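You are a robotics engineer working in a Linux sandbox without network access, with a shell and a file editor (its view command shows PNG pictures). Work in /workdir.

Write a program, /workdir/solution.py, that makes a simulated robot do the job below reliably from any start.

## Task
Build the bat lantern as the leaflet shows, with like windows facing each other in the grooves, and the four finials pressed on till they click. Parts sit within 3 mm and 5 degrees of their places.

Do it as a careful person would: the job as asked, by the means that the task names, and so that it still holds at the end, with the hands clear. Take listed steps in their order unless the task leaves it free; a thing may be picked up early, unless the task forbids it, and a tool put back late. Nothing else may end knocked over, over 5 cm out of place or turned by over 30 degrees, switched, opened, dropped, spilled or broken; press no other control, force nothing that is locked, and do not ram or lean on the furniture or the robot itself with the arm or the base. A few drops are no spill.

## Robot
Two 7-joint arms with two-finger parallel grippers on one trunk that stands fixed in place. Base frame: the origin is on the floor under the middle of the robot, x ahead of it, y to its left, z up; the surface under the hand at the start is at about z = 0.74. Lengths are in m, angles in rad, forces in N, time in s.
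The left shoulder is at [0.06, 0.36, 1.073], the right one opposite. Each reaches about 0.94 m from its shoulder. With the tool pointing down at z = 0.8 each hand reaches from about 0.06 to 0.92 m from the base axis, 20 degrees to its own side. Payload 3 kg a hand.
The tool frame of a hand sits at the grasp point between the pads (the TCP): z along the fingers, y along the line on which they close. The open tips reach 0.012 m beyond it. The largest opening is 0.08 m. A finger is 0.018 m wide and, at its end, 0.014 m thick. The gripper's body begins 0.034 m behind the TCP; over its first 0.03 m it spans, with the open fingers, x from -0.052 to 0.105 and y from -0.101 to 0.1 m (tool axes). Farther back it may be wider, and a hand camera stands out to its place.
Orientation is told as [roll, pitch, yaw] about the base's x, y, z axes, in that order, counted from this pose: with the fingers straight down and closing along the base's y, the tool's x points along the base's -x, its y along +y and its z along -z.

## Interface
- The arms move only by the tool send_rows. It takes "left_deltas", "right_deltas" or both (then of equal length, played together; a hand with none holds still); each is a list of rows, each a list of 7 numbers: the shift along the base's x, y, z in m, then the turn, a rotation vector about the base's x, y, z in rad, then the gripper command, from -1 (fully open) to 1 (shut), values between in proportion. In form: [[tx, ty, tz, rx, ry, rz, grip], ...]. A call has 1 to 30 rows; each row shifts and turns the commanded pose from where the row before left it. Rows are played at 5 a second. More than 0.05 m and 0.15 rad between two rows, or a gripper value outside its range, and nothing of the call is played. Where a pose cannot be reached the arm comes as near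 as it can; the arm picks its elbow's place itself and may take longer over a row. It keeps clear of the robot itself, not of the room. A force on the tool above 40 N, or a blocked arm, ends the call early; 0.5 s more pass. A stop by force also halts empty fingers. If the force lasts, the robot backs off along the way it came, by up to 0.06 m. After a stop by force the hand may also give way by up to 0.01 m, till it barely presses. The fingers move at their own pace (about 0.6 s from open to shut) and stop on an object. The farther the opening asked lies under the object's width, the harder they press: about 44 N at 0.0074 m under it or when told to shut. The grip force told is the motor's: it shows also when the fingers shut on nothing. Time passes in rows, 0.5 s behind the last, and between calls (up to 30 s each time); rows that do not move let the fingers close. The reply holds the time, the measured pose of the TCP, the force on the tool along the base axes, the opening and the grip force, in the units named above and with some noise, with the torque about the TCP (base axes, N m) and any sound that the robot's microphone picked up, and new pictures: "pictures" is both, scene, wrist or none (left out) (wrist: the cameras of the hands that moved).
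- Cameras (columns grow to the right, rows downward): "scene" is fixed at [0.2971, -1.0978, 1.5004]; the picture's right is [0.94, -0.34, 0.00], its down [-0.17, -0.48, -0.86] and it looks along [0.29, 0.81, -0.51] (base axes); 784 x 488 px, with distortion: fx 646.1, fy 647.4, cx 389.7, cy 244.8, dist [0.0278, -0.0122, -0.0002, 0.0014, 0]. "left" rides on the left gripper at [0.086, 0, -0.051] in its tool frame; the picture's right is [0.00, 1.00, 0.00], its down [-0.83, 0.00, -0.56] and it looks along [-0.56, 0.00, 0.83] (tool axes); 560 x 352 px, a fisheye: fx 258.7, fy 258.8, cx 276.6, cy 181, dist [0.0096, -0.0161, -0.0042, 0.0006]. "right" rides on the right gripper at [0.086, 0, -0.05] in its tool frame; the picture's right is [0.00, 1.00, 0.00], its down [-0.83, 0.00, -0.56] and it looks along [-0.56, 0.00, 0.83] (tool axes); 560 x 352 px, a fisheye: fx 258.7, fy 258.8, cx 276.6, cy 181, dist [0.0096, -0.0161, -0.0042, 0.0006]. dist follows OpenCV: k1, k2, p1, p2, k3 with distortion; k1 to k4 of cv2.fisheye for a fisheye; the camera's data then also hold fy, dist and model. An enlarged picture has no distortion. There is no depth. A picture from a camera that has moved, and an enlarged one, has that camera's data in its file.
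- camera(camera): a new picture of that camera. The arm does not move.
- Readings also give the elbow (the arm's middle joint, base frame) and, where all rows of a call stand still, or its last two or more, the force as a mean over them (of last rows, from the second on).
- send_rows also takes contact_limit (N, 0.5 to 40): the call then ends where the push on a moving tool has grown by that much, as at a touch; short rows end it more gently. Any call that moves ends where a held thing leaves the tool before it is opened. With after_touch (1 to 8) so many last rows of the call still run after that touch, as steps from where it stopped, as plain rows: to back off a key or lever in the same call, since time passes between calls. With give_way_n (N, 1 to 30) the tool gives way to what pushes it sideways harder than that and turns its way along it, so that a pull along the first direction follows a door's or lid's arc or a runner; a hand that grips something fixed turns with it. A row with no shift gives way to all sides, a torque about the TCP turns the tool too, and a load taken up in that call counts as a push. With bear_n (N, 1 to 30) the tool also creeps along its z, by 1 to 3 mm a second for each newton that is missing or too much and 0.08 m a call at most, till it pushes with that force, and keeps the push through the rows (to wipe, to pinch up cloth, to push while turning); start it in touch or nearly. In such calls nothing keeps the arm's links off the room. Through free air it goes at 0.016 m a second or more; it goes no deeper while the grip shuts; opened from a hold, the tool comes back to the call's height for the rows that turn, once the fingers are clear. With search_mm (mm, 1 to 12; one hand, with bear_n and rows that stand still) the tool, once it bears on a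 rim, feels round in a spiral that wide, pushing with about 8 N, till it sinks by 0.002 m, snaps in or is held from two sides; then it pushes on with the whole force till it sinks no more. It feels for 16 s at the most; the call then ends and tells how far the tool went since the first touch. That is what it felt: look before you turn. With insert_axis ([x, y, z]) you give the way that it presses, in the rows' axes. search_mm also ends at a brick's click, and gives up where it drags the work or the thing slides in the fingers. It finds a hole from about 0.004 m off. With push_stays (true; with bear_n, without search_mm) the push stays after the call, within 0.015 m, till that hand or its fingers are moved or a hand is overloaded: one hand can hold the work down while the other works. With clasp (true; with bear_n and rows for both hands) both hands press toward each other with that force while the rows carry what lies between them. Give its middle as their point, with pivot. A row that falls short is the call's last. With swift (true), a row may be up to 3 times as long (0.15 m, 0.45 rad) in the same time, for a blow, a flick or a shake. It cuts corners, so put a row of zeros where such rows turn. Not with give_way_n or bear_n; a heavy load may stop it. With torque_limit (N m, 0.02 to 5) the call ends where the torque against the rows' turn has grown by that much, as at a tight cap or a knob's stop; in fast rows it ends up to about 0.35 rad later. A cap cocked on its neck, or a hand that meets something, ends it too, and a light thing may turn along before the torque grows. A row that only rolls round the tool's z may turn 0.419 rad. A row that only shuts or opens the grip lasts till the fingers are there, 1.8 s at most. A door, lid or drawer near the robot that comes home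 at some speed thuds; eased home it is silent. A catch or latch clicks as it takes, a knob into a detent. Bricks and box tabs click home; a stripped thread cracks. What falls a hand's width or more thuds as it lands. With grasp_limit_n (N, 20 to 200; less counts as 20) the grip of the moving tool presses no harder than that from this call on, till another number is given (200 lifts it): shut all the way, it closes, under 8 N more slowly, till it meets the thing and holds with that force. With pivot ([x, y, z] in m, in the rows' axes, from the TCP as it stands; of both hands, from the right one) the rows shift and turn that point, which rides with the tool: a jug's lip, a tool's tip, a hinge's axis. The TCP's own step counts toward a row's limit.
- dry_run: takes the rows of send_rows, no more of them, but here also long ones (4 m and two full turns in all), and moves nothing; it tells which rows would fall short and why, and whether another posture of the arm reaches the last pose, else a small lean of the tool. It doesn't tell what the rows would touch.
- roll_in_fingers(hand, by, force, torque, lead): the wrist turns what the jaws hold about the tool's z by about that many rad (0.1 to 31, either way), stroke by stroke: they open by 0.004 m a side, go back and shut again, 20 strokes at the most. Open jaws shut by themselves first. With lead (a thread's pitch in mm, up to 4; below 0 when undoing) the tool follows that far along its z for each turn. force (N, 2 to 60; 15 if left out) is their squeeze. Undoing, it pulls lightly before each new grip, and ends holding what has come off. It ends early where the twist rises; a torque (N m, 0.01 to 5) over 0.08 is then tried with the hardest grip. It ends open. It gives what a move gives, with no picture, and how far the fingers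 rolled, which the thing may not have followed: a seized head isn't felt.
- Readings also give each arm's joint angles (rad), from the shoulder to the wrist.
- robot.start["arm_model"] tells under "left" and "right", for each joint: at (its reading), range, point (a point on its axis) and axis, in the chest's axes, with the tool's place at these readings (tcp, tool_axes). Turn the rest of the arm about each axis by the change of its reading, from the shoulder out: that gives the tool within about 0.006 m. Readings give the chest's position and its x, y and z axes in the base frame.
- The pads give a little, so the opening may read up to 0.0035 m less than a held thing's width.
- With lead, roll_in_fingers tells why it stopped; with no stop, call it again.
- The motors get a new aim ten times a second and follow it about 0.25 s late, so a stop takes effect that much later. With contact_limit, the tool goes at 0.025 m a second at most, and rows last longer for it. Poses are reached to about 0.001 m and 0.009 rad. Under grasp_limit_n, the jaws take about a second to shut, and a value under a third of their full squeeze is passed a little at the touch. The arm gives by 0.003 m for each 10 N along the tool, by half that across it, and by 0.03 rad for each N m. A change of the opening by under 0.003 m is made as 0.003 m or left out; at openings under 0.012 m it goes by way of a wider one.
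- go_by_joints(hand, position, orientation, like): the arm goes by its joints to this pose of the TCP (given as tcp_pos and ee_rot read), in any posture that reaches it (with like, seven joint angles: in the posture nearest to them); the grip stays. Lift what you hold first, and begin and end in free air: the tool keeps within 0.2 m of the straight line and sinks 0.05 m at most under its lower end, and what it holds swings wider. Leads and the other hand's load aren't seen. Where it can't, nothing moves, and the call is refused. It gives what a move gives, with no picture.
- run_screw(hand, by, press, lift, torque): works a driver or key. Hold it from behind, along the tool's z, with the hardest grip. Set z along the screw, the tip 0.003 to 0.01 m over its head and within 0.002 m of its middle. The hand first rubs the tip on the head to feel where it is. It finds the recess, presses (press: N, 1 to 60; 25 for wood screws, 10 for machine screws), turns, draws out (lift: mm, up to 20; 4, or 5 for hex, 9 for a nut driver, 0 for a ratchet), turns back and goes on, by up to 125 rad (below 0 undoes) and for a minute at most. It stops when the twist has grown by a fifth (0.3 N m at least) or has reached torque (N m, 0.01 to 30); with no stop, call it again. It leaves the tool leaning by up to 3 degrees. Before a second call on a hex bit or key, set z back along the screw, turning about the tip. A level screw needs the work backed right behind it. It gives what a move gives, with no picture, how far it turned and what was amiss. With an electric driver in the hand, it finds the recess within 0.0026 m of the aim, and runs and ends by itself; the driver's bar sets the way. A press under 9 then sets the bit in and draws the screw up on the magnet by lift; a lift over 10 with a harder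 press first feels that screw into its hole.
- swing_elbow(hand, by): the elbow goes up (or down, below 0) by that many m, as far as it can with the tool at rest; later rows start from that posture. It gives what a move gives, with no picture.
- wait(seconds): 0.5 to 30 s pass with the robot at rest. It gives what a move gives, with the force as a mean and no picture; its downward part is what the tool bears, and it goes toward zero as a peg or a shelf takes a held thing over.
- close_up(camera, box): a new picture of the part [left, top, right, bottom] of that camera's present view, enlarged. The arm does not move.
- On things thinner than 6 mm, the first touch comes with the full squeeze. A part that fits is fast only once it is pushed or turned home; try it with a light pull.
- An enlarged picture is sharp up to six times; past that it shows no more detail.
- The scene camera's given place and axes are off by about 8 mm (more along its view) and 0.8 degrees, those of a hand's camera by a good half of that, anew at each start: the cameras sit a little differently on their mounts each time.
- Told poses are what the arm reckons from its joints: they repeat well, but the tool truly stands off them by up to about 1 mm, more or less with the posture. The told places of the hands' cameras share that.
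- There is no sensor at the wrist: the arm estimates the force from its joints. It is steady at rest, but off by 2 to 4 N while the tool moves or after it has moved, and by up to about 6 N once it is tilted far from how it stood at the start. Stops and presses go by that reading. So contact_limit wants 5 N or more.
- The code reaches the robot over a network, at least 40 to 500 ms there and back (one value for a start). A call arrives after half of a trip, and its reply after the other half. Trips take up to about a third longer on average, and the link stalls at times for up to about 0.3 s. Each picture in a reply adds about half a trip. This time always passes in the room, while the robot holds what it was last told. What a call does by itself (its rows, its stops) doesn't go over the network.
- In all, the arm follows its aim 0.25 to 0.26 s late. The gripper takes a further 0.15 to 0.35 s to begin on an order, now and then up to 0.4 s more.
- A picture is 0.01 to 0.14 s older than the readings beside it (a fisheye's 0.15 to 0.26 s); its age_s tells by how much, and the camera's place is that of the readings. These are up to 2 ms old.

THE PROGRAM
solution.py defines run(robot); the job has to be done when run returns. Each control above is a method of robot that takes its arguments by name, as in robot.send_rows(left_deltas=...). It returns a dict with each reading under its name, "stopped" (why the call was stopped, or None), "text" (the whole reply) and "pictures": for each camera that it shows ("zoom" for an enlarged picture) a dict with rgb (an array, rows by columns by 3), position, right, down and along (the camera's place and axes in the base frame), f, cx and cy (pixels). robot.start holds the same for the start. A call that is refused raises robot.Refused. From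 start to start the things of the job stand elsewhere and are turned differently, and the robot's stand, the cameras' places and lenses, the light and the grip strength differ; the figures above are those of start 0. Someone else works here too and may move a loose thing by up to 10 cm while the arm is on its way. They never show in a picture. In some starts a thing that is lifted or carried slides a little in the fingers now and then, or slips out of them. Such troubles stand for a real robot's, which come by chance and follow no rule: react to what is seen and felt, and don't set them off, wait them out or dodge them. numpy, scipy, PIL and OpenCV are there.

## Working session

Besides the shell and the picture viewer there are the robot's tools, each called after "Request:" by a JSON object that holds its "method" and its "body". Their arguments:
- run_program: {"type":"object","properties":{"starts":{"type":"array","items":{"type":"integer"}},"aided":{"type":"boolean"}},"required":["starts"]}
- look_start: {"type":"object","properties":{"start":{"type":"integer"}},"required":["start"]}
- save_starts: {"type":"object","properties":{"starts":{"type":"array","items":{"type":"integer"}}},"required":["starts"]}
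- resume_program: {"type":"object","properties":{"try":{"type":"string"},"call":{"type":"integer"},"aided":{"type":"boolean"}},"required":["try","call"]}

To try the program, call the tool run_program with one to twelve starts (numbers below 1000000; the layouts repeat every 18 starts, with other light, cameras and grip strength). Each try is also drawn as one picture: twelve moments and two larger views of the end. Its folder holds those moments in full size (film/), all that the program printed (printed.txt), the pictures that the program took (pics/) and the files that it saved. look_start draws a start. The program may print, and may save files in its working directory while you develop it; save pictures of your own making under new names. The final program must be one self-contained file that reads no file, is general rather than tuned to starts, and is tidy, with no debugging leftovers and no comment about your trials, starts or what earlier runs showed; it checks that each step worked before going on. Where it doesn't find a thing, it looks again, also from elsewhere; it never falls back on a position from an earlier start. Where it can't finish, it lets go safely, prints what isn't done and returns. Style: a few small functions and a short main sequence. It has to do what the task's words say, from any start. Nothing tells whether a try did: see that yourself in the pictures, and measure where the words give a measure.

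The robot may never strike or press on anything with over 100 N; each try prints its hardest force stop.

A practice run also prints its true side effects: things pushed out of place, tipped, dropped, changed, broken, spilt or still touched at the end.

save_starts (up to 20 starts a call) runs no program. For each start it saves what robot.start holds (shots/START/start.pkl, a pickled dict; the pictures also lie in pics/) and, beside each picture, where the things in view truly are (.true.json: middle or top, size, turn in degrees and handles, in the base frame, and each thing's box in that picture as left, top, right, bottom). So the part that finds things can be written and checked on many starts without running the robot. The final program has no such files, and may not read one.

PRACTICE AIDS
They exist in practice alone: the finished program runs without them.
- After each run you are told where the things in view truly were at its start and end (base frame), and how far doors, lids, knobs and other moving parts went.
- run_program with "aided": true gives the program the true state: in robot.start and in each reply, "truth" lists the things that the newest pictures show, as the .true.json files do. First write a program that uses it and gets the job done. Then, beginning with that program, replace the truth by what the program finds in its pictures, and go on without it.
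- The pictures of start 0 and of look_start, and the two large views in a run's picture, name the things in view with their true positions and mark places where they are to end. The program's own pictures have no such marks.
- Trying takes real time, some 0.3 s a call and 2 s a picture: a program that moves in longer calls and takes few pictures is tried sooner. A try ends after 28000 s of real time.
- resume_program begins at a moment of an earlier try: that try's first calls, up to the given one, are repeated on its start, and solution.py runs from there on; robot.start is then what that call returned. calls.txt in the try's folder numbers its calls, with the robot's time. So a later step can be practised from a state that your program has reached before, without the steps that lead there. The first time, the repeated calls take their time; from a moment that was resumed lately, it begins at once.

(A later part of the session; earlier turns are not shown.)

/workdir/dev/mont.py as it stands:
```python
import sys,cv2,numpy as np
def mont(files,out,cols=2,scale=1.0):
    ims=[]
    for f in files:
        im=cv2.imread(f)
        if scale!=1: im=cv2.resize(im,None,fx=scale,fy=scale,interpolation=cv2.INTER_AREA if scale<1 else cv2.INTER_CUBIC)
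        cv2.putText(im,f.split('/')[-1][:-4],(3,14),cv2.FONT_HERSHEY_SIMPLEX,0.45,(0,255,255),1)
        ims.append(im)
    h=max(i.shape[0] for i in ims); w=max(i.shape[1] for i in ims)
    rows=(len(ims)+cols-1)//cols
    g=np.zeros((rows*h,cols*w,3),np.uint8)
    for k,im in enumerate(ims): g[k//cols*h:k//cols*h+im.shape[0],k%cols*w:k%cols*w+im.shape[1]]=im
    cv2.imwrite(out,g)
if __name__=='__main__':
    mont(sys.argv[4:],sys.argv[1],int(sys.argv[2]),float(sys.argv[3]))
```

View /workdir/pics/m.png

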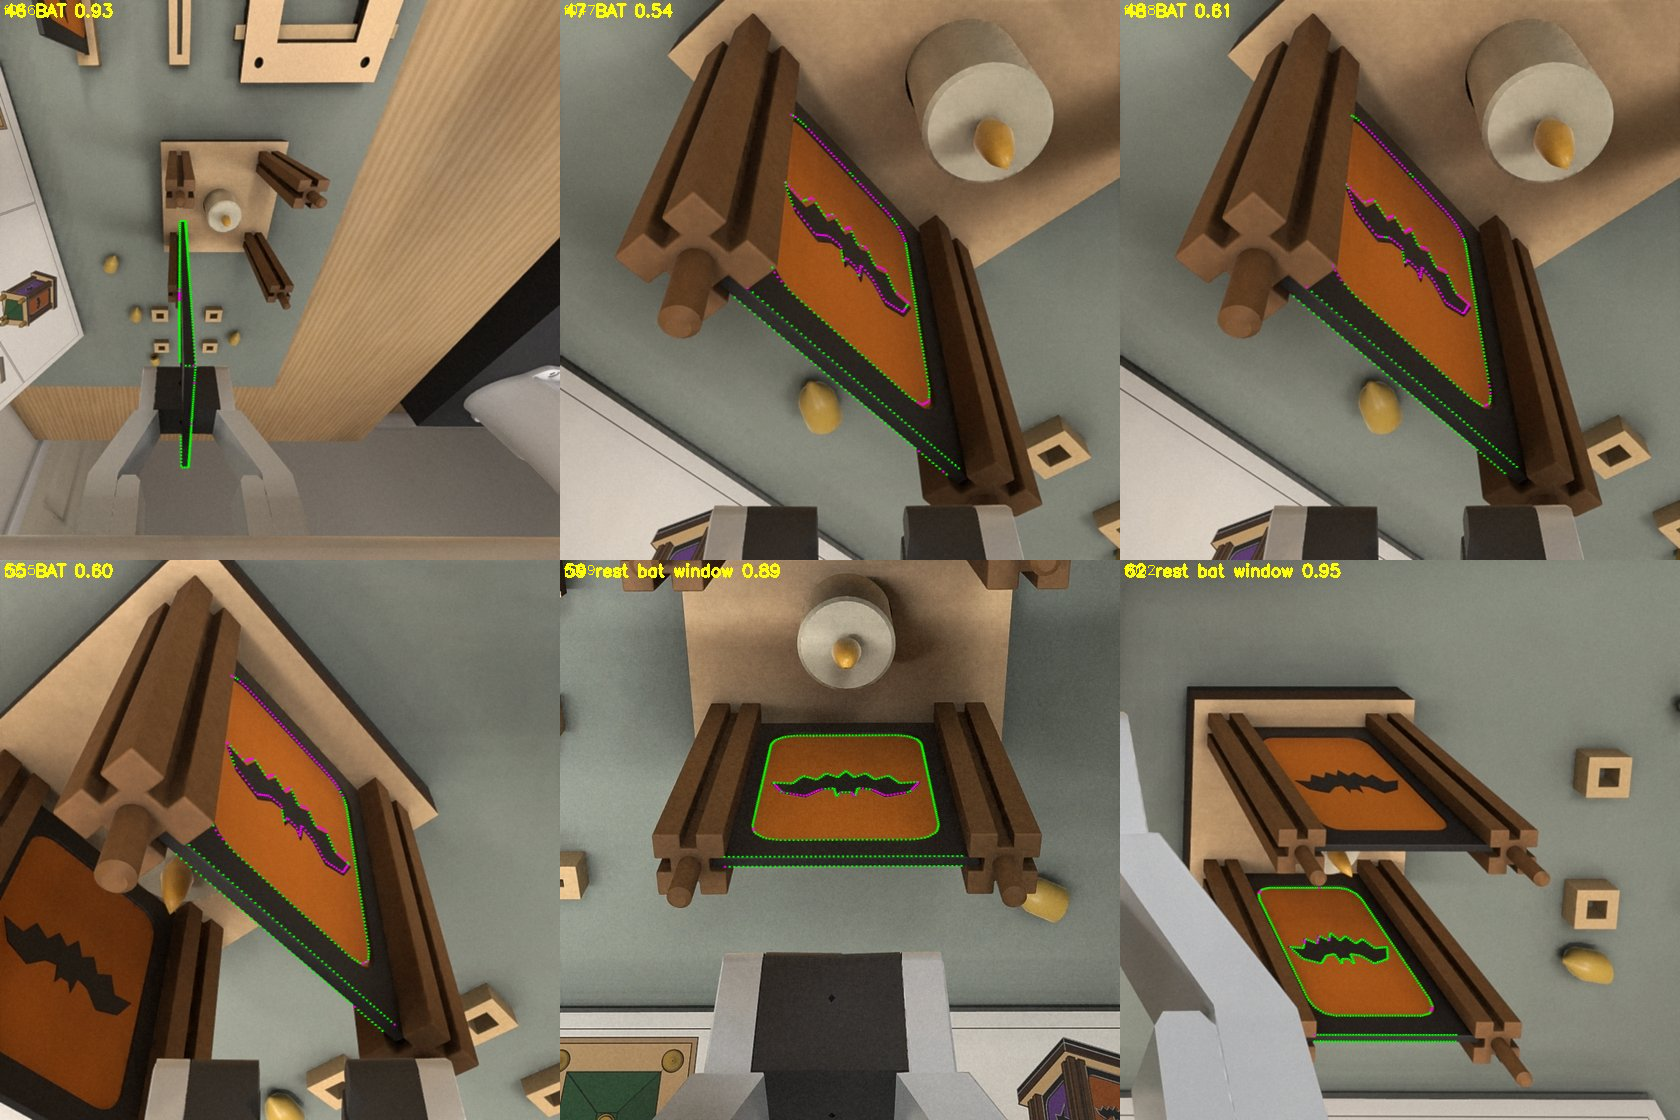

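```bash
cd /workdir; awk '/advance.*bat window/{p=1} p' runs/012_start1/log.txt | grep -v "fit.*\(BASE\|POST\)" | cut -c1-200 | head -64
```

```text
 293.0 advance =========== bat window #6 try 1
 293.0   -> plan bat window w3 right 89/0>92/0 seat cost 2.3 goal [699.0, -77.0, 763.0]
 305.7    fit#43 BAT sh 0.77 n256 moved [1.09, -0.46, 1.2] [-1.03, -1.82, -0.08] at [699.7, -232.0, 746.4] rpy[-1.8, 1.0, 89.7] TRUTH d[-0.7, -1.2, 0.4] yaw -90.0 tilt 1
 305.7    fit#44 BAT sh 0.79 n256 moved [1.07, -0.49, 1.21] [-1.04, -1.81, -0.08] at [699.7, -232.1, 746.4] rpy[-1.8, 1.0, 89.7] TRUTH d[-0.7, -1.2, 0.4] yaw -90.0 tilt 1
 305.7    fit#45 BAT sh 0.77 n256 moved [1.09, -0.48, 1.21] [-1.04, -1.82, -0.08] at [699.7, -232.1, 746.4] rpy[-1.8, 1.0, 89.7] TRUTH d[-0.7, -1.2, 0.4] yaw -90.0 tilt 1
 309.9       play r {'contact_limit': 10} err [0.52, -1.26, 1.03] [0.0, 0.04, -0.24] z 837.9 F [0.3, 0.2, 0.2] w 0.0127 
 311.3       play r {'contact_limit': 10} err [0.52, 0.24, -0.57] [0.06, 0.04, 0.28] z 836.3 F [0.4, -0.7, 0.9] w 0.0127 
 311.3   -> settle [0.52, 0.24, -0.57]
 313.2       play r {'contact_limit': 8} err [0.62, 0.04, -0.27] [0.06, 0.04, -0.24] z 828.6 F [0.5, 0.5, 1.2] w 0.0127 
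 317.5   -> pick w 0.0025
 320.4    fit#51 BAT sh 0.80 n240 moved [-0.04, 1.44, -0.8] [1.02, 0.03, -0.17] at [697.7, -75.7, 877.6] rpy[-0.3, -0.8, 91.7] TRUTH d[-1.5, 0.7, -0.4] yaw -88.0 tilt 1
 320.4    fit#52 BAT sh 0.91 n239 moved [0.03, 1.09, -0.44] [4.42, 0.12, 0.18] at [697.7, -76.0, 878.0] rpy[-0.3, -4.2, 92.1] TRUTH d[-1.4, -2.3, -0.1] yaw -88.0 tilt 1
 320.4    fit#53 BAT sh 0.92 n238 moved [0.03, 2.29, -0.84] [4.82, 0.14, 0.26] at [697.8, -74.8, 877.6] rpy[-0.3, -4.6, 92.2] TRUTH d[-1.4, -1.4, -0.6] yaw -88.0 tilt 1
 320.4   -> aim goal [698.3, -77.9, 762.2] rpy[0.0, 0.0, 90.6] hold [-2.2, -0.1, 83.1] rpy[180.0, 4.8, 179.8]
 323.7       play r {'contact_limit': 10} err [1.8, -0.26, 0.91] [-0.06, 0.01, 0.06] z 941.0 F [-0.6, -1.5, 1.3] w 0.0025 
 325.1       play r {'contact_limit': 10} err [0.0, 0.34, -0.09] [-0.06, 0.01, 0.06] z 940.0 F [-0.2, -1.2, 1.0] w 0.0025 
 325.1   -> settle [0.0, 0.26, -0.08]
 331.0       play r {'contact_limit': 7} err [-0.35, -0.77, -0.52] [-0.16, 0.27, 0.15] z 923.7 F [0.1, -0.3, 1.3] w 0.0025 
 335.9       play r {'contact_limit': 10} err [-0.25, -0.97, -0.12] [0.24, -0.01, -0.29] z 850.1 F [-0.3, -0.4, 1.4] w 0.0025 
 338.5       play r {'contact_limit': 8} err [0.45, -0.77, 4.68] [0.35, -0.01, 0.17] z 846.9 F [-1.0, -0.4, 1.7] w 0.0025 stopped in row 9 (right hand): the force on the tool changed by as much as was
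 340.8       play r {'contact_limit': 8} err [0.95, -0.27, 4.78] [0.12, 0.1, 0.16] z 847.0 F [-0.6, -0.9, 1.5] w 0.0025 stopped in row 6 (right hand): the force on the tool changed by as much as was a
 342.9       play r {'contact_limit': 8} err [1.25, -0.17, 4.58] [0.41, -0.12, 0.18] z 846.8 F [-0.7, -0.9, 1.2] w 0.0025 stopped in row 6 (right hand): the force on the tool changed by as much as was
 342.9   -> slide_in False off [1.44, 0.42, 1.55] [0.41, -0.12, 0.18]
 350.4    fit#57 BAT sh 0.91 n238 moved [-0.24, 0.13, -0.0] [0.2, 0.08, -0.22] at [697.5, -77.2, 878.5] rpy[0.1, -0.1, 90.6] TRUTH d[-1.4, -2.3, -0.5] yaw -89.0 tilt 4
 350.4   -> aim goal [698.4, -77.6, 761.5] rpy[0.0, 0.0, 90.4] hold [-2.4, 0.1, 83.1] rpy[-179.9, 5.0, 180.0]
 353.4       play r {'contact_limit': 10} err [0.77, -0.02, -0.33] [0.43, 0.07, -0.22] z 939.1 F [-0.6, -1.3, 0.3] w 0.0025 
 354.9       play r {'contact_limit': 10} err [-0.23, -0.32, -0.03] [-0.25, -0.16, 0.1] z 939.4 F [-0.8, -0.2, 1.0] w 0.0025 
 356.4       play r {'contact_limit': 10} err [-0.23, -0.22, 0.47] [-0.25, -0.16, 0.1] z 939.9 F [-1.1, -0.5, 1.2] w 0.0025 
 357.8       play r {'contact_limit': 10} err [0.27, 0.48, -0.03] [0.32, 0.18, 0.1] z 939.4 F [-0.4, -0.3, 0.7] w 0.0025 
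 357.8   -> settle [0.02, 0.94, -0.09]
 363.6       play r {'contact_limit': 7} err [0.63, -0.64, -0.17] [0.04, 0.18, -0.29] z 923.4 F [0.5, -0.7, 0.8] w 0.0025 
 368.5       play r {'contact_limit': 10} err [-0.27, -0.44, -0.67] [-0.07, -0.16, 0.09] z 848.9 F [-0.3, -1.0, 1.0] w 0.0025 
 371.1       play r {'contact_limit': 8} err [0.63, -0.44, 5.43] [0.21, -0.04, 0.14] z 847.0 F [-0.3, -0.5, 1.1] w 0.0025 stopped in row 9 (right hand): the force on the tool changed by as much as was
 373.4       play r {'contact_limit': 8} err [0.83, -0.14, 5.43] [0.16, -0.16, 0.15] z 847.0 F [-0.1, -1.0, 1.5] w 0.0025 stopped in row 7 (right hand): the force on the tool changed by as much as was
 375.9       play r {'contact_limit': 8} err [1.13, -0.34, 5.33] [0.44, -0.21, 0.15] z 846.9 F [-0.2, -0.7, 1.2] w 0.0025 stopped in row 7 (right hand): the force on the tool changed by as much as was
 375.9   -> slide_in False off [1.46, 0.3, 2.29] [0.44, -0.21, 0.15]
 383.4    fit#61 BAT sh 0.91 n238 moved [0.05, 0.16, 0.02] [0.26, -0.02, 0.05] at [697.5, -77.0, 876.8] rpy[0.2, -0.4, 90.6] TRUTH d[-1.3, -2.3, -1.2] yaw -89.0 tilt 4
 383.4   -> aim goal [698.4, -77.4, 761.0] rpy[0.0, 0.0, 90.4] hold [-2.5, 0.1, 83.1] rpy[-180.0, 5.3, 179.9]
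 386.5       play r {'contact_limit': 10} err [0.5, 0.06, 0.38] [0.06, -0.06, -0.25] z 939.2 F [0.2, -1.7, 0.1] w 0.0025 
 387.9       play r {'contact_limit': 10} err [0.5, -0.04, 0.18] [0.06, -0.17, -0.23] z 939.0 F [0.6, -2.6, 0.0] w 0.0025 
 389.4       play r {'contact_limit': 10} err [-0.4, -0.74, -0.02] [-0.4, 0.05, 0.31] z 938.8 F [0.7, -0.8, 0.5] w 0.0025 
 390.9       play r {'contact_limit': 10} err [-0.2, 0.36, -0.02] [0.12, -0.12, 0.22] z 938.8 F [0.3, -0.1, 0.3] w 0.0025 
 390.9   -> settle [0.02, 0.53, -0.04]
 396.7       play r {'contact_limit': 7} err [-0.13, 0.14, -0.18] [0.01, 0.22, -0.22] z 922.8 F [0.4, 0.2, 0.5] w 0.0025 
 401.6       play r {'contact_limit': 10} err [0.77, -0.86, -0.68] [-0.05, -0.07, -0.31] z 848.3 F [-1.0, -0.3, 0.1] w 0.0025 
 404.2       play r {'contact_limit': 8} err [0.47, -0.76, 5.92] [0.18, -0.24, 0.22] z 846.9 F [-1.5, -0.7, 0.8] w 0.0025 stopped in row 9 (right hand): the force on the tool changed by as much as was
 406.3       play r {'contact_limit': 8} err [0.67, -0.76, 5.92] [0.18, -0.24, 0.22] z 846.9 F [-1.1, -0.5, 1.3] w 0.0025 stopped in row 6 (right hand): the force on the tool changed by as much as was
 408.4       play r {'contact_limit': 8} err [0.37, -0.26, 6.02] [0.01, -0.24, -0.23] z 847.0 F [-1.1, 0.2, 1.3] w 0.0025 stopped in row 6 (right hand): the force on the tool changed by as much as was
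 408.4   -> slide_in False off [0.7, -0.24, 3.02] [0.01, -0.24, -0.23]
 415.9    fit#65 BAT sh 0.91 n239 moved [0.08, 0.03, 0.06] [0.09, -0.02, -0.0] at [696.9, -76.9, 877.0] rpy[0.2, 0.2, 90.2] TRUTH d[-1.0, -2.7, -1.0] yaw -90.0 tilt 4
 415.9   -> aim goal [698.2, -77.2, 760.7] rpy[0.0, 0.0, 90.3] hold [-2.6, 0.0, 83.0] rpy[-180.0, 5.4, 179.9]
 419.1       play r {'contact_limit': 10} err [1.14, -1.09, -0.5] [0.26, -0.48, 0.23] z 938.0 F [0.4, -0.3, -0.4] w 0.0025 
 420.5       play r {'contact_limit': 10} err [0.34, 0.71, -0.0] [-0.14, 0.09, 0.19] z 938.5 F [0.8, -1.4, 0.1] w 0.0025 
 421.9       play r {'contact_limit': 10} err [0.04, -0.49, 0.6] [-0.14, 0.14, -0.28] z 939.1 F [0.9, -0.2, 1.2] w 0.0025 
 423.4       play r {'contact_limit': 10} err [-0.06, 0.21, 0.3] [0.37, 0.03, 0.26] z 938.8 F [0.6, -0.2, 0.8] w 0.0025 
 423.4   -> settle [-0.06, 0.75, 0.23]
 429.2       play r {'contact_limit': 7} err [-0.09, 0.18, -0.77] [-0.25, 0.02, -0.08] z 921.9 F [1.3, 0.1, 0.2] w 0.0025 
 434.1       play r {'contact_limit': 10} err [0.41, -0.32, -1.07] [-0.36, 0.02, -0.08] z 847.6 F [1.5, -0.4, 1.8] w 0.0025 
 436.5       play r {'contact_limit': 8} err [0.11, 0.18, 6.13] [0.5, -0.26, -0.06] z 846.8 F [1.6, 0.4, 2.2] w 0.0025 stopped in row 8 (right hand): the force on the tool changed by as much as was as
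 438.6       play r {'contact_limit': 8} err [0.81, 0.28, 6.23] [0.04, -0.09, 0.04] z 846.9 F [0.5, 0.0, 3.0] w 0.0025 stopped in row 7 (right hand): the force on the tool changed by as much as was as
 440.9       play r {'contact_limit': 8} err [0.41, 0.18, 6.13] [0.38, -0.26, 0.06] z 846.8 F [0.4, -0.7, 2.6] w 0.0025 stopped in row 7 (right hand): the force on the tool changed by as much as was a
 440.9   -> slide_in False off [0.79, 0.74, 3.1] [0.38, -0.26, 0.06]
 448.4    fit#69 BAT sh 0.92 n239 moved [-0.08, -0.01, 0.13] [0.19, 0.01, -0.08] at [696.8, -76.9, 876.2] rpy[0.2, -0.2, 90.3] TRUTH d[-1.0, -2.1, -0.8] yaw -90.0 tilt 4
 448.4   -> aim goal [697.9, -76.9, 760.7] rpy[0.0, 0.0, 90.5] hold [-2.5, 0.1, 82.9] rpy[-180.0, 5.6, -180.0]
```

```bash
cd /workdir; grep -n "advance\|PRINT\|TEXT" runs/012_start5/log.txt | cut -c1-250 | head -30; grep -n "advance\|PRINT\|TEXT" runs/012_start7/log.txt | cut -c1-250 | head -40; grep -n "PRINT\|TEXT" runs/012_start1/log.txt | cut -c1-250 | head; cat runs/012_start5/printed.txt | head -30
```

```text
28: 130.7 advance =========== candle #1 try 1
49: 187.2 advance =========== post #2 try 1
67: 217.6 advance =========== post #3 try 1
87: 253.7 advance =========== post #4 try 1
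105: 287.4 advance =========== post #5 try 1
113: 306.7 PRINT the post slipped out of the fingers
114: 310.4 advance =========== post #5 try 2
130: 438.9 PRINT not found: post
131: 442.0 advance =========== post #5 try 3
146: 571.9 PRINT not found: post
147: 575.2 advance =========== post #5 try 4
162: 705.4 PRINT not found: post
163: 708.7 advance =========== post #5 try 5
176: 837.0 PRINT not found: post
177: 844.5 PRINT Not done: post, bat window, bat window, star window, star window, top frame, finial, finial, finial, finial, roof
26:  84.2 advance =========== candle #1 try 1
45: 122.2 advance =========== post #2 try 1
62: 157.1 advance =========== post #3 try 1
75: 198.7       TEXT ['the left tool went since the first touch: [0.0025, 0.0009, -0.0021]']
81: 204.4 advance =========== post #4 try 1
97: 235.6 advance =========== post #5 try 1
114: 266.1 advance =========== bat window #6 try 1
173: 347.2 advance =========== bat window #7 try 1
268: 513.5 PRINT the bat window did not stay where it was put
269: 517.9 advance =========== bat window #7 try 2
271: 626.4 PRINT not found: bat window
272: 629.7 advance =========== bat window #7 try 3
274: 735.6 PRINT not found: bat window
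275: 738.9 advance =========== bat window #7 try 4
277: 846.3 PRINT not found: bat window
278: 849.6 advance =========== bat window #7 try 5
280: 956.6 PRINT not found: bat window
281: 964.1 PRINT Not done: bat window, star window, star window, top frame, finial, finial, finial, finial, roof
81: 216.0       TEXT ['the left tool went since the first touch: [-0.0012, 0.0022, -0.0095]']
259: 567.0 PRINT the bat window does not go in
286: 619.5 PRINT the bat window did not stay where it was put
295: 756.4 PRINT not found: bat window
304: 885.8 PRINT not found: bat window
313:1016.7 PRINT not found: bat window
322:1146.3 PRINT not found: bat window
332:1277.3 PRINT not found: bat window
341:1405.3 PRINT not found: bat window
350:1535.6 PRINT not found: bat window
the post slipped out of the fingers
not found: post
not found: post
not found: post
not found: post
Not done: post, bat window, bat window, star window, star window, top frame, finial, finial, finial, finial, roof
```

```bash
cd /workdir; sed -n 105,130p runs/012_start5/log.txt | cut -c1-200; echo; sed -n 173,215p runs/012_start7/log.txt | cut -c1-200; tail -30 runs/012_start5/calls.txt | head -3; grep -n " 30[0-9]\.\| 29[5-9]\." runs/012_start5/calls.txt | cut -c1-150
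```

```text
 287.4 advance =========== post #5 try 1
 287.4   -> plan post w18 left 0/0>0/0 seat cost 2.4 goal [656.0, 58.0, 753.0]
 293.5    fit#47 POST sh 0.88 n470 moved [-0.22, 0.11, 0.87] [-0.03, 0.31, -0.05] at [760.0, 253.5, 746.6] rpy[-0.0, 0.3, 0.0] TRUTH d[-0.7, -0.5, 0.6] yaw -90.0 tilt 0
 297.4       play l {'contact_limit': 10} err [-0.53, -0.7, 0.24] [0.02, -0.22, 0.07] z 847.3 F [1.8, -1.2, 1.3] w 0.0278 
 298.8       play l {'contact_limit': 10} err [0.07, 0.2, -0.26] [0.14, 0.24, 0.07] z 846.8 F [0.8, -1.6, 1.2] w 0.0278 
 298.8   -> settle [0.07, 0.2, -0.26]
 300.6       play l {'contact_limit': 8} err [0.37, 0.1, 0.84] [0.02, -0.05, -0.33] z 839.9 F [1.0, 0.3, 1.2] w 0.0278 
 304.6   -> pick w 0.0179
 306.7 PRINT the post slipped out of the fingers
 310.4 advance =========== post #5 try 2
 310.4 search ['post']
 314.9    rest#48 post sh 0.88 n727 [697.7, 141.9, 751.2] rpy[8.6, 76.7, -86.1] TRUTH d[1.8, -0.4, -3.6] yaw -90.0 tilt 74
 321.7    rest#49 post sh 0.90 n436 [698.0, 142.7, 752.4] rpy[65.0, 77.0, -28.4] TRUTH d[3.1, -0.9, -10.1] yaw -90.0 tilt 74
 332.7    rest#50 post sh 0.90 n724 [697.1, 142.0, 751.7] rpy[10.1, 77.5, -84.0] TRUTH d[1.8, -0.5, -3.9] yaw -90.0 tilt 74
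 339.6    rest#51 post sh 0.80 n379 [691.2, 39.7, 760.8] rpy[-142.4, 77.3, -56.8] TRUTH d[5.3, 10.6, -17.4] yaw -90.0 tilt 74
 339.6    rest#52 post sh 0.44 n725 [301.3, 128.6, 750.3] rpy[167.5, 82.8, -105.5] TRUTH d[-386.7, 100.1, -24.8] yaw -90.0 tilt 74
 339.6    rest#53 post sh 0.52 n758 [304.7, 206.5, 751.9] rpy[-94.3, 86.0, 176.7] TRUTH d[-385.3, 62.5, -16.4] yaw -90.0 tilt 74
 352.7    rest#54 post sh 0.87 n599 [695.4, 142.8, 755.0] rpy[18.9, 85.0, -71.8] TRUTH d[3.7, -1.0, -8.2] yaw -90.0 tilt 74
 352.7    rest#55 post sh 0.86 n627 [696.8, 142.8, 752.5] rpy[11.6, 82.5, -80.3] TRUTH d[3.7, -0.7, -8.1] yaw -90.0 tilt 74
 363.6    rest#56 post sh 0.86 n557 [696.5, 142.7, 752.9] rpy[18.3, 85.2, -71.4] TRUTH d[5.7, -1.1, -10.5] yaw -90.0 tilt 74
 382.7    rest#57 post sh 0.91 n391 [697.9, 146.9, 748.0] rpy[7.9, 75.0, -88.5] TRUTH d[0.5, 5.2, -5.1] yaw -90.0 tilt 74
 392.6    rest#58 post sh 0.87 n380 [696.3, 135.9, 753.9] rpy[12.3, 80.6, -79.8] TRUTH d[3.0, -7.4, -4.8] yaw -90.0 tilt 74
 401.9    rest#59 post sh 0.85 n501 [703.6, 32.6, 755.7] rpy[-153.6, 86.6, -61.1] TRUTH d[10.1, 4.5, -15.4] yaw -90.0 tilt 74
 401.9    rest#60 post sh 0.44 n758 [299.7, 125.5, 747.8] rpy[-126.8, 87.5, 142.5] TRUTH d[-357.0, 89.5, -64.7] yaw -90.0 tilt 0
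 412.4    rest#61 post sh 0.43 n490 [612.0, 712.8, 748.0] rpy[49.8, 83.2, -40.3] TRUTH d[-79.3, 569.0, -15.5] yaw -90.0 tilt 74
 438.9 PRINT not found: post

 347.2 advance =========== bat window #7 try 1
 347.2   -> plan bat window w3 right 92/0>91/0 seat cost 2.5 goal [614.0, -10.0, 761.0]
 352.3    fit#68 BAT sh 0.63 n254 moved [0.27, -0.74, -0.18] [-2.71, 1.11, -2.77] at [770.1, -157.2, 744.6] rpy[1.2, 2.7, 89.7] TRUTH d[-2.0, -1.1, -1.4] yaw -87.0 tilt 3
 352.3    fit#69 BAT sh 0.79 n217 moved [5.71, -1.37, 0.57] [-2.08, -2.38, -3.0] at [775.6, -157.8, 745.4] rpy[-2.3, 2.1, 89.4] TRUTH d[0.7, -2.1, -0.7] yaw -87.0 tilt 3
 352.3    fit#70 BAT sh 0.98 n194 moved [-0.86, 0.92, 0.18] [0.03, 2.92, -0.26] at [769.0, -155.5, 745.0] rpy[2.9, -0.2, 92.2] TRUTH d[-1.7, -1.5, -1.1] yaw -87.0 tilt 3
 356.4       play r {'contact_limit': 10} err [0.4, 0.36, -0.09] [-0.16, 0.17, -0.41] z 835.3 F [-0.1, 0.7, 1.5] w 0.0126 
 356.4   -> settle [0.4, 0.36, -0.09]
 358.2       play r {'contact_limit': 8} err [-0.1, 0.26, -0.09] [0.15, -0.34, 0.1] z 827.3 F [0.4, 0.4, 0.4] w 0.0126 
 362.2   -> pick w 0.0024
 365.4    fit#71 BASE sh 0.92 n326 moved [-0.12, -0.45, -0.85] [-0.1, -0.03, -0.13] at [653.2, -9.4, 743.6] rpy[-0.2, 0.0, 1.7] TRUTH d[-1.8, -0.3, -2.4] yaw -88.0 tilt 0
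 365.4    fit#72 POST sh 0.93 n478 moved [0.5, -1.31, -0.06] [0.22, -0.05, -0.25] at [614.6, -52.1, 750.9] rpy[-0.1, 0.1, 1.3] TRUTH d[-1.3, -1.0, -2.1] yaw -88.0 tilt 0
 365.4    fit#73 POST sh 0.95 n339 moved [0.45, -0.98, -0.08] [-0.11, -0.12, -0.29] at [612.4, 28.4, 750.3] rpy[-0.4, 0.1, 1.4] TRUTH d[-1.4, -0.2, -2.7] yaw -88.0 tilt 0
 365.4    fit#74 BAT sh 0.74 n242 moved [0.48, -1.78, -1.19] [-0.64, -0.1, -0.23] at [612.0, -12.5, 875.9] rpy[0.3, 0.6, 91.6] TRUTH d[-0.8, -3.0, 3.9] yaw -88.0 tilt 0
 365.4    fit#75 BAT sh 0.92 n242 moved [0.45, -2.52, -5.3] [1.7, -0.08, -0.18] at [611.9, -13.3, 871.8] rpy[0.3, -1.7, 91.6] TRUTH d[-0.8, -5.6, -0.2] yaw -88.0 tilt 0
 365.4    fit#76 BAT sh 0.94 n238 moved [0.31, 0.59, -6.47] [2.69, -0.08, -0.31] at [611.8, -10.2, 870.6] rpy[0.3, -2.7, 91.5] TRUTH d[-0.9, -3.3, -1.4] yaw -88.0 tilt 0
 365.4   -> aim goal [613.7, -11.4, 760.1] rpy[0.0, 0.0, 91.5] hold [-0.3, -0.4, 89.0] rpy[179.8, 2.7, -179.7]
 368.1       play r {'contact_limit': 10} err [1.67, -0.3, -0.42] [-0.06, -0.36, -0.13] z 943.5 F [-0.1, -0.1, 0.5] w 0.0024 
 369.4       play r {'contact_limit': 10} err [-0.03, 0.9, 0.48] [-0.03, 0.32, -0.16] z 944.4 F [-0.6, -0.4, -0.3] w 0.0024 
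 370.7       play r {'contact_limit': 10} err [-0.53, -0.9, -0.22] [0.27, -0.18, -0.15] z 943.7 F [0.1, 0.4, -0.2] w 0.0024 
 372.1       play r {'contact_limit': 10} err [0.07, -0.1, 0.28] [-0.12, -0.42, 0.39] z 944.2 F [1.2, 0.5, 0.3] w 0.0024 
 372.1   -> settle [0.79, -0.28, 0.31]
 378.0       play r {'contact_limit': 7} err [-0.35, 0.79, -0.8] [-0.13, 0.23, -0.07] z 927.2 F [0.3, 0.4, 0.8] w 0.0024 
 382.7       play r {'contact_limit': 10} err [0.45, 0.69, -1.1] [-0.13, 0.23, -0.07] z 852.9 F [-0.1, 0.6, 0.8] w 0.0024 
 385.1       play r {'contact_limit': 8} err [0.45, 0.39, 5.3] [0.28, -0.16, -0.05] z 851.3 F [0.3, 0.4, 0.6] w 0.0024 stopped in row 8 (right hand): the force on the tool changed by as much as was as
 387.2       play r {'contact_limit': 8} err [0.55, -0.21, 5.1] [0.35, -0.27, -0.1] z 851.1 F [0.7, 0.2, 0.4] w 0.0024 stopped in row 7 (right hand): the force on the tool changed by as much as was as
 389.3       play r {'contact_limit': 8} err [0.95, -0.31, 4.9] [0.39, 0.07, -0.12] z 850.9 F [1.0, -1.9, 7.0] w 0.0024 
 389.3   -> slide_in False off [0.83, 0.3, 1.87] [0.39, 0.07, -0.12]
 394.8       play r {} err [-0.6, -0.2, -4.13] [-0.12, 0.05, 0.11] z 960.9 F [-0.5, -0.7, -1.0] w 0.0024 
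 396.6    fit#77 BASE sh 0.93 n322 moved [0.17, -0.39, -0.41] [-0.03, -0.02, -0.02] at [653.4, -9.8, 743.2] rpy[-0.3, 0.0, 1.7] TRUTH d[-1.6, -0.7, -2.8] yaw -88.0 tilt 0
 396.6    fit#78 POST sh 0.94 n446 moved [0.11, 0.3, 0.01] [-0.13, -0.09, 1.83] at [614.9, -52.1, 750.5] rpy[-0.2, -0.1, 3.1] TRUTH d[-1.2, -0.9, -2.5] yaw -86.0 tilt 0
 396.6    fit#79 POST sh 0.97 n332 moved [-0.16, 0.16, 0.15] [-0.27, -0.15, -1.43] at [612.5, 28.2, 750.0] rpy[-0.7, -0.0, -0.1] TRUTH d[-0.6, -0.1, -3.0] yaw -90.0 tilt 0
 396.6    fit#80 BAT sh 0.83 n240 moved [-0.12, 0.86, 0.1] [0.11, 0.1, 0.15] at [612.2, -11.0, 876.2] rpy[0.0, 0.1, 91.6] TRUTH d[-0.7, -2.9, -0.8] yaw -88.0 tilt 3
 396.6    fit#81 BAT sh 0.80 n241 moved [-0.0, -1.44, 1.34] [1.76, 0.1, 0.05] at [612.4, -13.3, 877.4] rpy[0.0, -1.5, 91.5] TRUTH d[-0.6, -6.5, 0.4] yaw -88.0 tilt 3
 396.6    fit#82 BAT sh 0.82 n225 moved [-0.1, 1.31, 0.24] [2.68, 0.06, -0.04] at [612.3, -10.6, 876.3] rpy[-0.1, -2.5, 91.4] TRUTH d[-0.7, -4.5, -0.7] yaw -88.0 tilt 3
 396.6   -> aim goal [613.4, -11.2, 759.8] rpy[0.0, 0.0, 91.7] hold [-1.2, -0.3, 88.8] rpy[179.9, 2.8, -179.9]
 399.6       play r {'contact_limit': 10} err [1.06, 0.16, 0.07] [0.21, -0.08, -0.07] z 943.6 F [0.7, 0.6, 1.0] w 0.0024 
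 400.9       play r {'contact_limit': 10} err [0.36, 0.46, 0.07] [-0.48, 0.13, -0.1] z 943.6 F [0.8, -0.1, -0.1] w 0.0024 
 400.9   -> settle [0.14, -0.28, 0.16]
 406.8       play r {'contact_limit': 7} err [-0.48, 0.44, -0.46] [0.28, -0.06, 0.44] z 927.1 F [0.1, 0.3, 1.2] w 0.0024 
 411.6       play r {'contact_limit': 10} err [0.72, 0.53, -0.56] [0.34, -0.06, -0.02] z 853.0 F [-0.5, 0.4, 1.4] w 0.0024 
 414.1       play r {'contact_limit': 8} err [0.62, 0.23, 5.34] [0.12, -0.3, -0.01] z 850.9 F [0.2, -0.1, 1.5] w 0.0024 stopped in row 9 (right hand): the force on the tool changed by as much as was a
 416.2       play r {'contact_limit': 8} err [0.92, 0.03, 5.24] [0.28, -0.18, -0.07] z 850.8 F [-0.1, -0.2, 1.4] w 0.0024 stopped in row 7 (right hand): the force on the tool changed by as much as was
 418.3       play r {'contact_limit': 8} err [0.52, -0.57, 4.94] [0.52, -0.34, -0.12] z 850.5 F [-0.5, 0.3, 1.5] w 0.0024 stopped in row 7 (right hand): the force on the tool changed by as much as was
405 783.7 s camera
406 787.9 s send_rows
407 788.9 s send_rows
154:154 297.4 s send_rows
155:155 298.8 s send_rows
156:156 300.6 s send_rows
157:157 301.9 s send_rows
158:158 302.9 s send_rows
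159:159 304.6 s send_rows
160:160 306.7 s send_rows
161:161 307.9 s send_rows
```

```bash
cd /workdir; sed -n 216,268p runs/012_start7/log.txt | grep -v "contact_limit': 10" | cut -c1-190 | tail -36; python3 dev/mont.py pics/m.png 3 0.8 runs/012_start7/f076.jpg runs/012_start7/f090.jpg runs/012_start7/f098.jpg $(ls runs/012_start7/f1*.jpg | tail -3)
```

```text
 425.6    fit#86 BAT sh 0.83 n234 moved [-0.14, 0.69, -0.04] [0.63, 0.05, -0.14] at [612.1, -10.7, 875.4] rpy[-0.1, -0.3, 91.5] TRUTH d[-1.0, -3.0, -1.6] yaw -88.0 tilt 2
 425.6    fit#87 BAT sh 0.94 n240 moved [-0.13, 1.29, 0.73] [5.31, 0.22, -0.05] at [612.1, -10.1, 876.1] rpy[-0.0, -5.0, 91.6] TRUTH d[-0.8, -6.1, -1.0] yaw -88.0 tilt 2
 425.6    fit#88 BAT sh 0.93 n224 moved [-0.31, 4.7, -0.84] [5.36, 0.18, -0.23] at [611.9, -6.7, 874.6] rpy[-0.1, -5.1, 91.4] TRUTH d[-1.0, -2.7, -2.6] yaw -88.0 tilt 2
 425.6   -> aim goal [613.6, -10.0, 759.5] rpy[0.0, 0.0, 91.5] hold [-2.4, -0.2, 88.0] rpy[-180.0, 8.1, -179.8]
 430.0   -> settle [-0.22, -0.33, -0.01]
 435.8       play r {'contact_limit': 7} err [-0.56, -0.06, -0.71] [0.03, 0.09, -0.13] z 925.3 F [0.7, 1.0, 0.0] w 0.0024 
 442.4       play r {'contact_limit': 8} err [0.84, -0.14, 9.09] [0.09, -0.02, -0.11] z 853.1 F [1.2, -1.4, 1.7] w 0.0024 stopped in row 6 (right hand): the force on the tool changed by as m
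 444.4       play r {'contact_limit': 8} err [0.24, 0.06, 8.79] [0.2, -0.02, -0.11] z 852.8 F [1.0, -0.1, 1.2] w 0.0024 stopped in row 6 (right hand): the force on the tool changed by as muc
 446.2       play r {'contact_limit': 8} err [0.54, 0.16, 8.79] [0.2, -0.02, -0.11] z 852.8 F [1.3, 0.3, 1.6] w 0.0024 stopped in row 5 (right hand): the force on the tool changed by as much
 446.2   -> slide_in False off [0.54, 0.47, 5.75] [0.2, -0.02, -0.11]
 453.4    fit#89 BASE sh 0.96 n330 moved [-1.44, 0.9, 0.42] [0.05, -0.01, -1.26] at [652.1, -8.5, 743.2] rpy[-0.3, -0.0, 0.4] TRUTH d[-1.9, -1.5, -2.8] yaw -89.0 tilt 0
 453.4    fit#90 POST sh 0.94 n309 moved [0.2, 0.73, -0.04] [0.1, 0.07, -0.98] at [612.8, -49.4, 750.5] rpy[-0.1, 0.0, 0.7] TRUTH d[-2.1, -1.2, -2.5] yaw -89.0 tilt 0
 453.4    fit#91 POST sh 0.95 n327 moved [-0.19, 0.17, 0.05] [0.84, 0.03, -0.02] at [612.0, 30.7, 750.2] rpy[-0.7, -0.0, -0.7] TRUTH d[-1.0, -0.7, -2.8] yaw -90.0 tilt 0
 453.4    fit#92 BAT sh 0.82 n239 moved [0.07, 1.21, 0.13] [0.8, -0.08, -0.1] at [612.7, -9.5, 875.6] rpy[-0.1, -0.3, 91.9] TRUTH d[-1.3, -5.8, -0.4] yaw -88.0 tilt 7
 453.4    fit#93 BAT sh 0.81 n239 moved [0.07, 1.23, 0.17] [0.86, -0.07, -0.09] at [612.7, -9.5, 875.6] rpy[-0.1, -0.4, 91.9] TRUTH d[-1.3, -5.8, -0.4] yaw -88.0 tilt 7
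 453.4    fit#94 BAT sh 0.78 n236 moved [-0.23, 5.36, -0.81] [4.48, 0.19, -0.06] at [612.4, -5.3, 874.6] rpy[0.1, -4.0, 91.9] TRUTH d[-1.4, -4.5, -1.5] yaw -88.0 tilt 7
 453.4   -> aim goal [612.3, -8.6, 759.9] rpy[0.0, 0.0, 90.8] hold [-3.6, -0.3, 87.7] rpy[179.9, 8.9, -179.7]
 460.4   -> settle [-0.49, 0.11, 0.01]
 466.1       play r {'contact_limit': 7} err [0.78, 0.33, -0.72] [-0.5, 0.03, 0.09] z 925.4 F [-0.9, 0.0, 0.5] w 0.0024 
 473.1       play r {'contact_limit': 8} err [1.08, -0.07, 8.58] [0.42, -0.12, -0.0] z 852.7 F [-0.2, -1.3, 1.8] w 0.0024 stopped in row 7 (right hand): the force on the tool changed by as m
 475.1       play r {'contact_limit': 8} err [1.38, 0.03, 8.48] [0.02, -0.13, -0.0] z 852.6 F [0.2, -0.8, 0.7] w 0.0024 stopped in row 6 (right hand): the force on the tool changed by as muc
 477.1       play r {'contact_limit': 8} err [0.58, 0.23, 8.48] [0.02, -0.13, -0.06] z 852.6 F [0.5, -1.0, 0.2] w 0.0024 stopped in row 7 (right hand): the force on the tool changed by as mu
 477.1   -> slide_in False off [0.76, 0.26, 5.48] [0.02, -0.13, -0.06]
 484.4    fit#95 BASE sh 0.95 n315 moved [-0.31, 0.8, 0.32] [0.05, -0.02, -0.36] at [651.8, -7.8, 743.6] rpy[-0.2, -0.0, 0.0] TRUTH d[-1.2, -0.7, -2.4] yaw -90.0 tilt 0
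 484.4    fit#96 POST sh 0.93 n310 moved [-0.0, -0.08, -0.01] [0.05, -0.09, -0.09] at [612.3, -48.4, 750.7] rpy[-0.0, -0.1, 0.3] TRUTH d[-1.8, -1.4, -2.3] yaw -89.0 tilt 0
 484.4    fit#97 POST sh 0.96 n327 moved [0.0, 0.01, 0.07] [0.05, -0.01, -0.43] at [611.9, 31.7, 750.6] rpy[-0.6, -0.1, -1.5] TRUTH d[-1.1, -0.7, -2.4] yaw -91.0 tilt 0
 484.4    fit#98 BAT sh 0.95 n238 moved [0.02, 1.34, 0.13] [0.43, 0.03, 0.09] at [611.1, -7.9, 876.6] rpy[-0.2, -0.5, 90.8] TRUTH d[-1.1, -5.3, -0.4] yaw -89.0 tilt 6
 484.4   -> aim goal [611.9, -7.8, 760.2] rpy[0.0, 0.0, 90.4] hold [-4.9, -0.3, 87.4] rpy[179.9, 9.3, -179.8]
 491.5   -> settle [0.12, -0.37, -0.46]
 497.1       play r {'contact_limit': 7} err [0.0, 1.18, 2.24] [-0.52, -0.34, -0.02] z 928.5 F [0.4, 0.9, 4.4] w 0.0024 
 504.1       play r {'contact_limit': 8} err [0.0, -0.02, 0.64] [0.05, 0.06, -0.03] z 844.9 F [0.0, 0.3, 0.2] w 0.0027 
 504.1   -> slide_in True off [-0.09, 0.06, -2.37] [0.05, 0.06, -0.03]
 513.5    fit#99 BAT sh 0.33 n479 moved [-2.36, 0.91, -1.45] [-3.27, 1.23, 0.8] at [609.5, -6.9, 758.8] rpy[1.3, 3.3, 91.2] TRUTH d[-1.5, 25.7, -10.3] yaw -90.0 tilt 53
 513.5    fit#100 BAT sh 0.34 n491 moved [-2.36, 1.56, -0.56] [-2.26, 0.94, 0.64] at [609.5, -6.3, 759.7] rpy[1.0, 2.2, 91.1] TRUTH d[-1.8, 25.5, -9.4] yaw -90.0 tilt 53
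 513.5    fit#101 BAT sh 0.40 n485 moved [-2.56, 1.34, -1.07] [-2.94, 0.02, -0.99] at [609.3, -6.5, 759.2] rpy[0.0, 2.9, 89.4] TRUTH d[-2.7, 25.8, -9.9] yaw -90.0 tilt 53
 513.5 PRINT the bat window did not stay where it was put
```

View /workdir/pics/m.png

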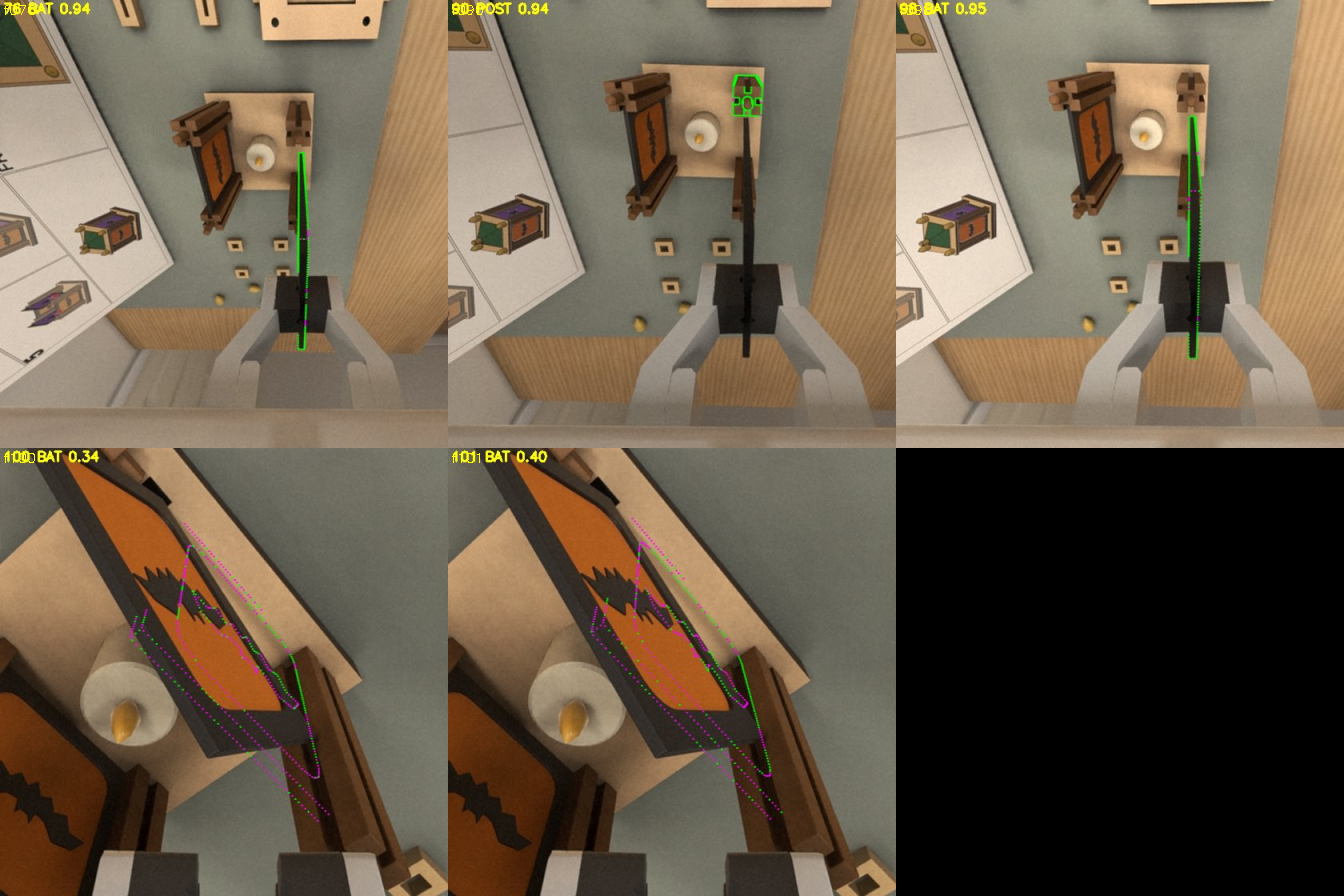

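```bash
cd /workdir; cat dev/vis.py | head -40; grep -n "calibrate" runs/012_start*/log.txt | cut -c1-260; cat runs/012_start0/pics/016_zoom.json | head -c 700; ls runs/012_start0/pics | grep zoom.png | tr '\n' ' ' | cut -c1-1200
```

```text
import sys,pickle,glob,json,time
src=''.join(open(f).read() for f in sorted(glob.glob('/workdir/src/[a-f]_*.py')))
exec(src)
def loadpic(path):
    j=json.load(open(path[:-4]+'.json')); j=j.get('camera',j)
    j={k:(np.array(v) if isinstance(v,list) else v) for k,v in j.items()}
    j['rgb']=cv2.imread(path)[:,:,::-1].copy(); return j
def draw(view,items,scale=1,others=()):
    im=cv2.resize(np.ascontiguousarray(view.lens['rgb'][:,:,::-1]),None,fx=scale,fy=scale,interpolation=cv2.INTER_CUBIC)
    for k,(shape,place) in enumerate(items):
        px,ac,_,_=outline(view,shape,place,[it for j,it in enumerate(items) if j!=k]+list(others),np.eye(4))
        if not len(px): continue
        off,s=edge_offsets(view,px,ac,2)
        for p,o,ss in zip(px,off,s):
            c=(0,255,0) if abs(o)<1.2 and ss>0.5 else (255,0,255)
            cv2.circle(im,tuple(np.round(((p+0.5)*scale-0.5)*16).astype(int)),8,c,-1,cv2.LINE_AA,4)
    return im
def grid(ims,out,cols=3):
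    h=max(i.shape[0] for i in ims); w=max(i.shape[1] for i in ims); rows=(len(ims)+cols-1)//cols
    g=np.zeros((rows*h,cols*w,3),np.uint8)
    for k,im in enumerate(ims): g[k//cols*h:k//cols*h+im.shape[0],k%cols*w:k%cols*w+im.shape[1]]=im
    cv2.imwrite(out,g)
def show(T): return np.round(T[:3,3]*1000,2).tolist(),np.round(Rotation.from_matrix(T[:3,:3]).as_euler('xyz',degrees=True),2).tolist()
def calib(s,h):
    d=pickle.load(open(f'/workdir/runs/007_start{s}/data.pkl','rb'))
    t=[t for t in d['truth'] if t['name']=='lantern base'][0]
    G=pose(np.array(t['centre'])-[0,0,0.008],Z*(t['yaw']+90)*DEG)
    views=[View(e['pic']) for e in d['log'] if e['tag']=='cal' and e['hand']==h]
    top=rectangle(56,56,16)*MM
    obs=[v.pixels(moved(fit(BASE,G,[v],(5,5,4,0.6,0.6,1.5))[0],top)) for v in views]
    def res(x):
        B=nudged(G,pose(G[:3,3]),np.r_[x[:3],0,0,x[3]]); M=pose(x[4:7],x[7:])
        return np.concatenate([(v.pixels(moved(B,top),v.told@M)-o).ravel() for v,o in zip(views,obs)]+[x[4:7]/0.004*0.5,x[7:]/0.008*0.5])
    r=least_squares(res,np.zeros(10),x_scale=1e-3)
    return pose(r.x[4:7],r.x[7:]),r
from scipy.spatial import cKDTree
def refine(build,p0,sig,items,iters=3):
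    """items: list of (guess pose,[views],spread,others)"""
    p=np.array(p0,float); poses=[it[0] for it in items]
    for itn in range(iters):
runs/012_start0/log.txt:7:  28.5   -> calibrate mount [2.7, 0.8, -1.8] rpy[-0.4, -0.5, 0.3] base [658.5, -29.5, 746.1] rpy[0.0, 0.0, 0.0]TRUTH d[-1.5, 0.5, 0.1] yaw -90.0 tilt 0
runs/012_start0/log.txt:12:  49.8   -> calibrate mount [-2.4, -7.9, 1.5] rpy[-0.5, -0.4, 0.2] base [659.6, -30.3, 746.2] rpy[0.0, 0.0, -0.1]TRUTH d[-0.4, -0.3, 0.2] yaw -90.0 tilt 0
runs/012_start1/log.txt:7:  27.1   -> calibrate mount [-4.3, 2.8, -3.2] rpy[0.3, 0.1, 0.4] base [660.0, -80.0, 746.5] rpy[0.0, 0.0, -0.1]TRUTH d[-0.0, -0.0, 0.5] yaw -90.0 tilt 0
runs/012_start1/log.txt:13:  47.2   -> calibrate mount [4.0, 2.3, -2.5] rpy[-0.3, 0.4, -0.1] base [659.1, -80.2, 745.6] rpy[0.0, 0.0, -0.1]TRUTH d[-0.9, -0.2, -0.4] yaw -90.0 tilt 0
runs/012_start5/log.txt:7:  25.5   -> calibrate mount [-1.9, 2.5, 0.5] rpy[-0.4, -0.0, -0.2] base [695.7, 18.8, 746.3] rpy[0.0, 0.0, 0.1]TRUTH d[-0.3, -0.2, 0.3] yaw -90.0 tilt 0
runs/012_start5/log.txt:12:  45.0   -> calibrate mount [6.6, -0.4, -3.9] rpy[-0.3, 0.1, 0.3] base [696.0, 19.0, 746.1] rpy[0.0, 0.0, 0.2]TRUTH d[0.0, -0.0, 0.1] yaw -90.0 tilt 0
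runs/012_start7/log.txt:7:  25.1   -> calibrate mount [2.5, -1.2, 5.7] rpy[0.1, 0.1, 0.4] base [653.7, -10.2, 746.3] rpy[0.0, 0.0, 2.8]TRUTH d[-0.3, -0.2, 0.3] yaw -87.0 tilt 0
runs/012_start7/log.txt:13:  46.2   -> calibrate mount [-0.6, 0.8, 3.2] rpy[-0.6, -0.3, -0.1] base [653.3, -11.4, 745.2] rpy[0.0, 0.0, 2.3]TRUTH d[-0.7, -1.4, -0.8] yaw -87.0 tilt 0
{"position": [0.6397, 0.0795, 0.9967], "right": [0.9838, 0.1795, -0.0014], "down": [0.163, -0.89, 0.426], "along": [0.0752, -0.4193, -0.9047], "f": 811.2, "cx": 269.3, "cy": 308.8, "age_s": 0.224}008_zoom.png 010_zoom.png 011_zoom.png 014_zoom.png 016_zoom.png 019_zoom.png 023_zoom.png 024_zoom.png 027_zoom.png 029_zoom.png 032_zoom.png 046_zoom.png 053_zoom.png 058_zoom.png 059_zoom.png 060_zoom.png 067_zoom.png 073_zoom.png 083_zoom.png 090_zoom.png 095_zoom.png 104_zoom.png 113_zoom.png 117_zoom.png 125_zoom.png 132_zoom.png 136_zoom.png 144_zoom.png 149_zoom.png 153_zoom.png 161_zoom.png 169_zoom.png 174_zoom.png 182_zoom.png 192_zoom.png 194_zoom.png 200_zoom.png 208_zoom.png 220_zoom.png 222_zoom.png 226_zoom.png 235_zoom.png 244_zoom.png 249_zoom.png 263_zoom.png 269_zoom.png 270_zoom.png 294_zoom.png 302_zoom.png 311_zoom.png 316_zoom.png 330_zoom.png 331_zoom.png 336_zoom.png 360_zoom.png 368_zoom.png 377_zoom.png 382_zoom.png 396_zoom.png 401_zoom.png 402_zoom.png 425_zoom.png 434_zoom.png 442_zoom.png 447_zoom.png 461_zoom.png 462_zoom.png 467_zoom.png 
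```

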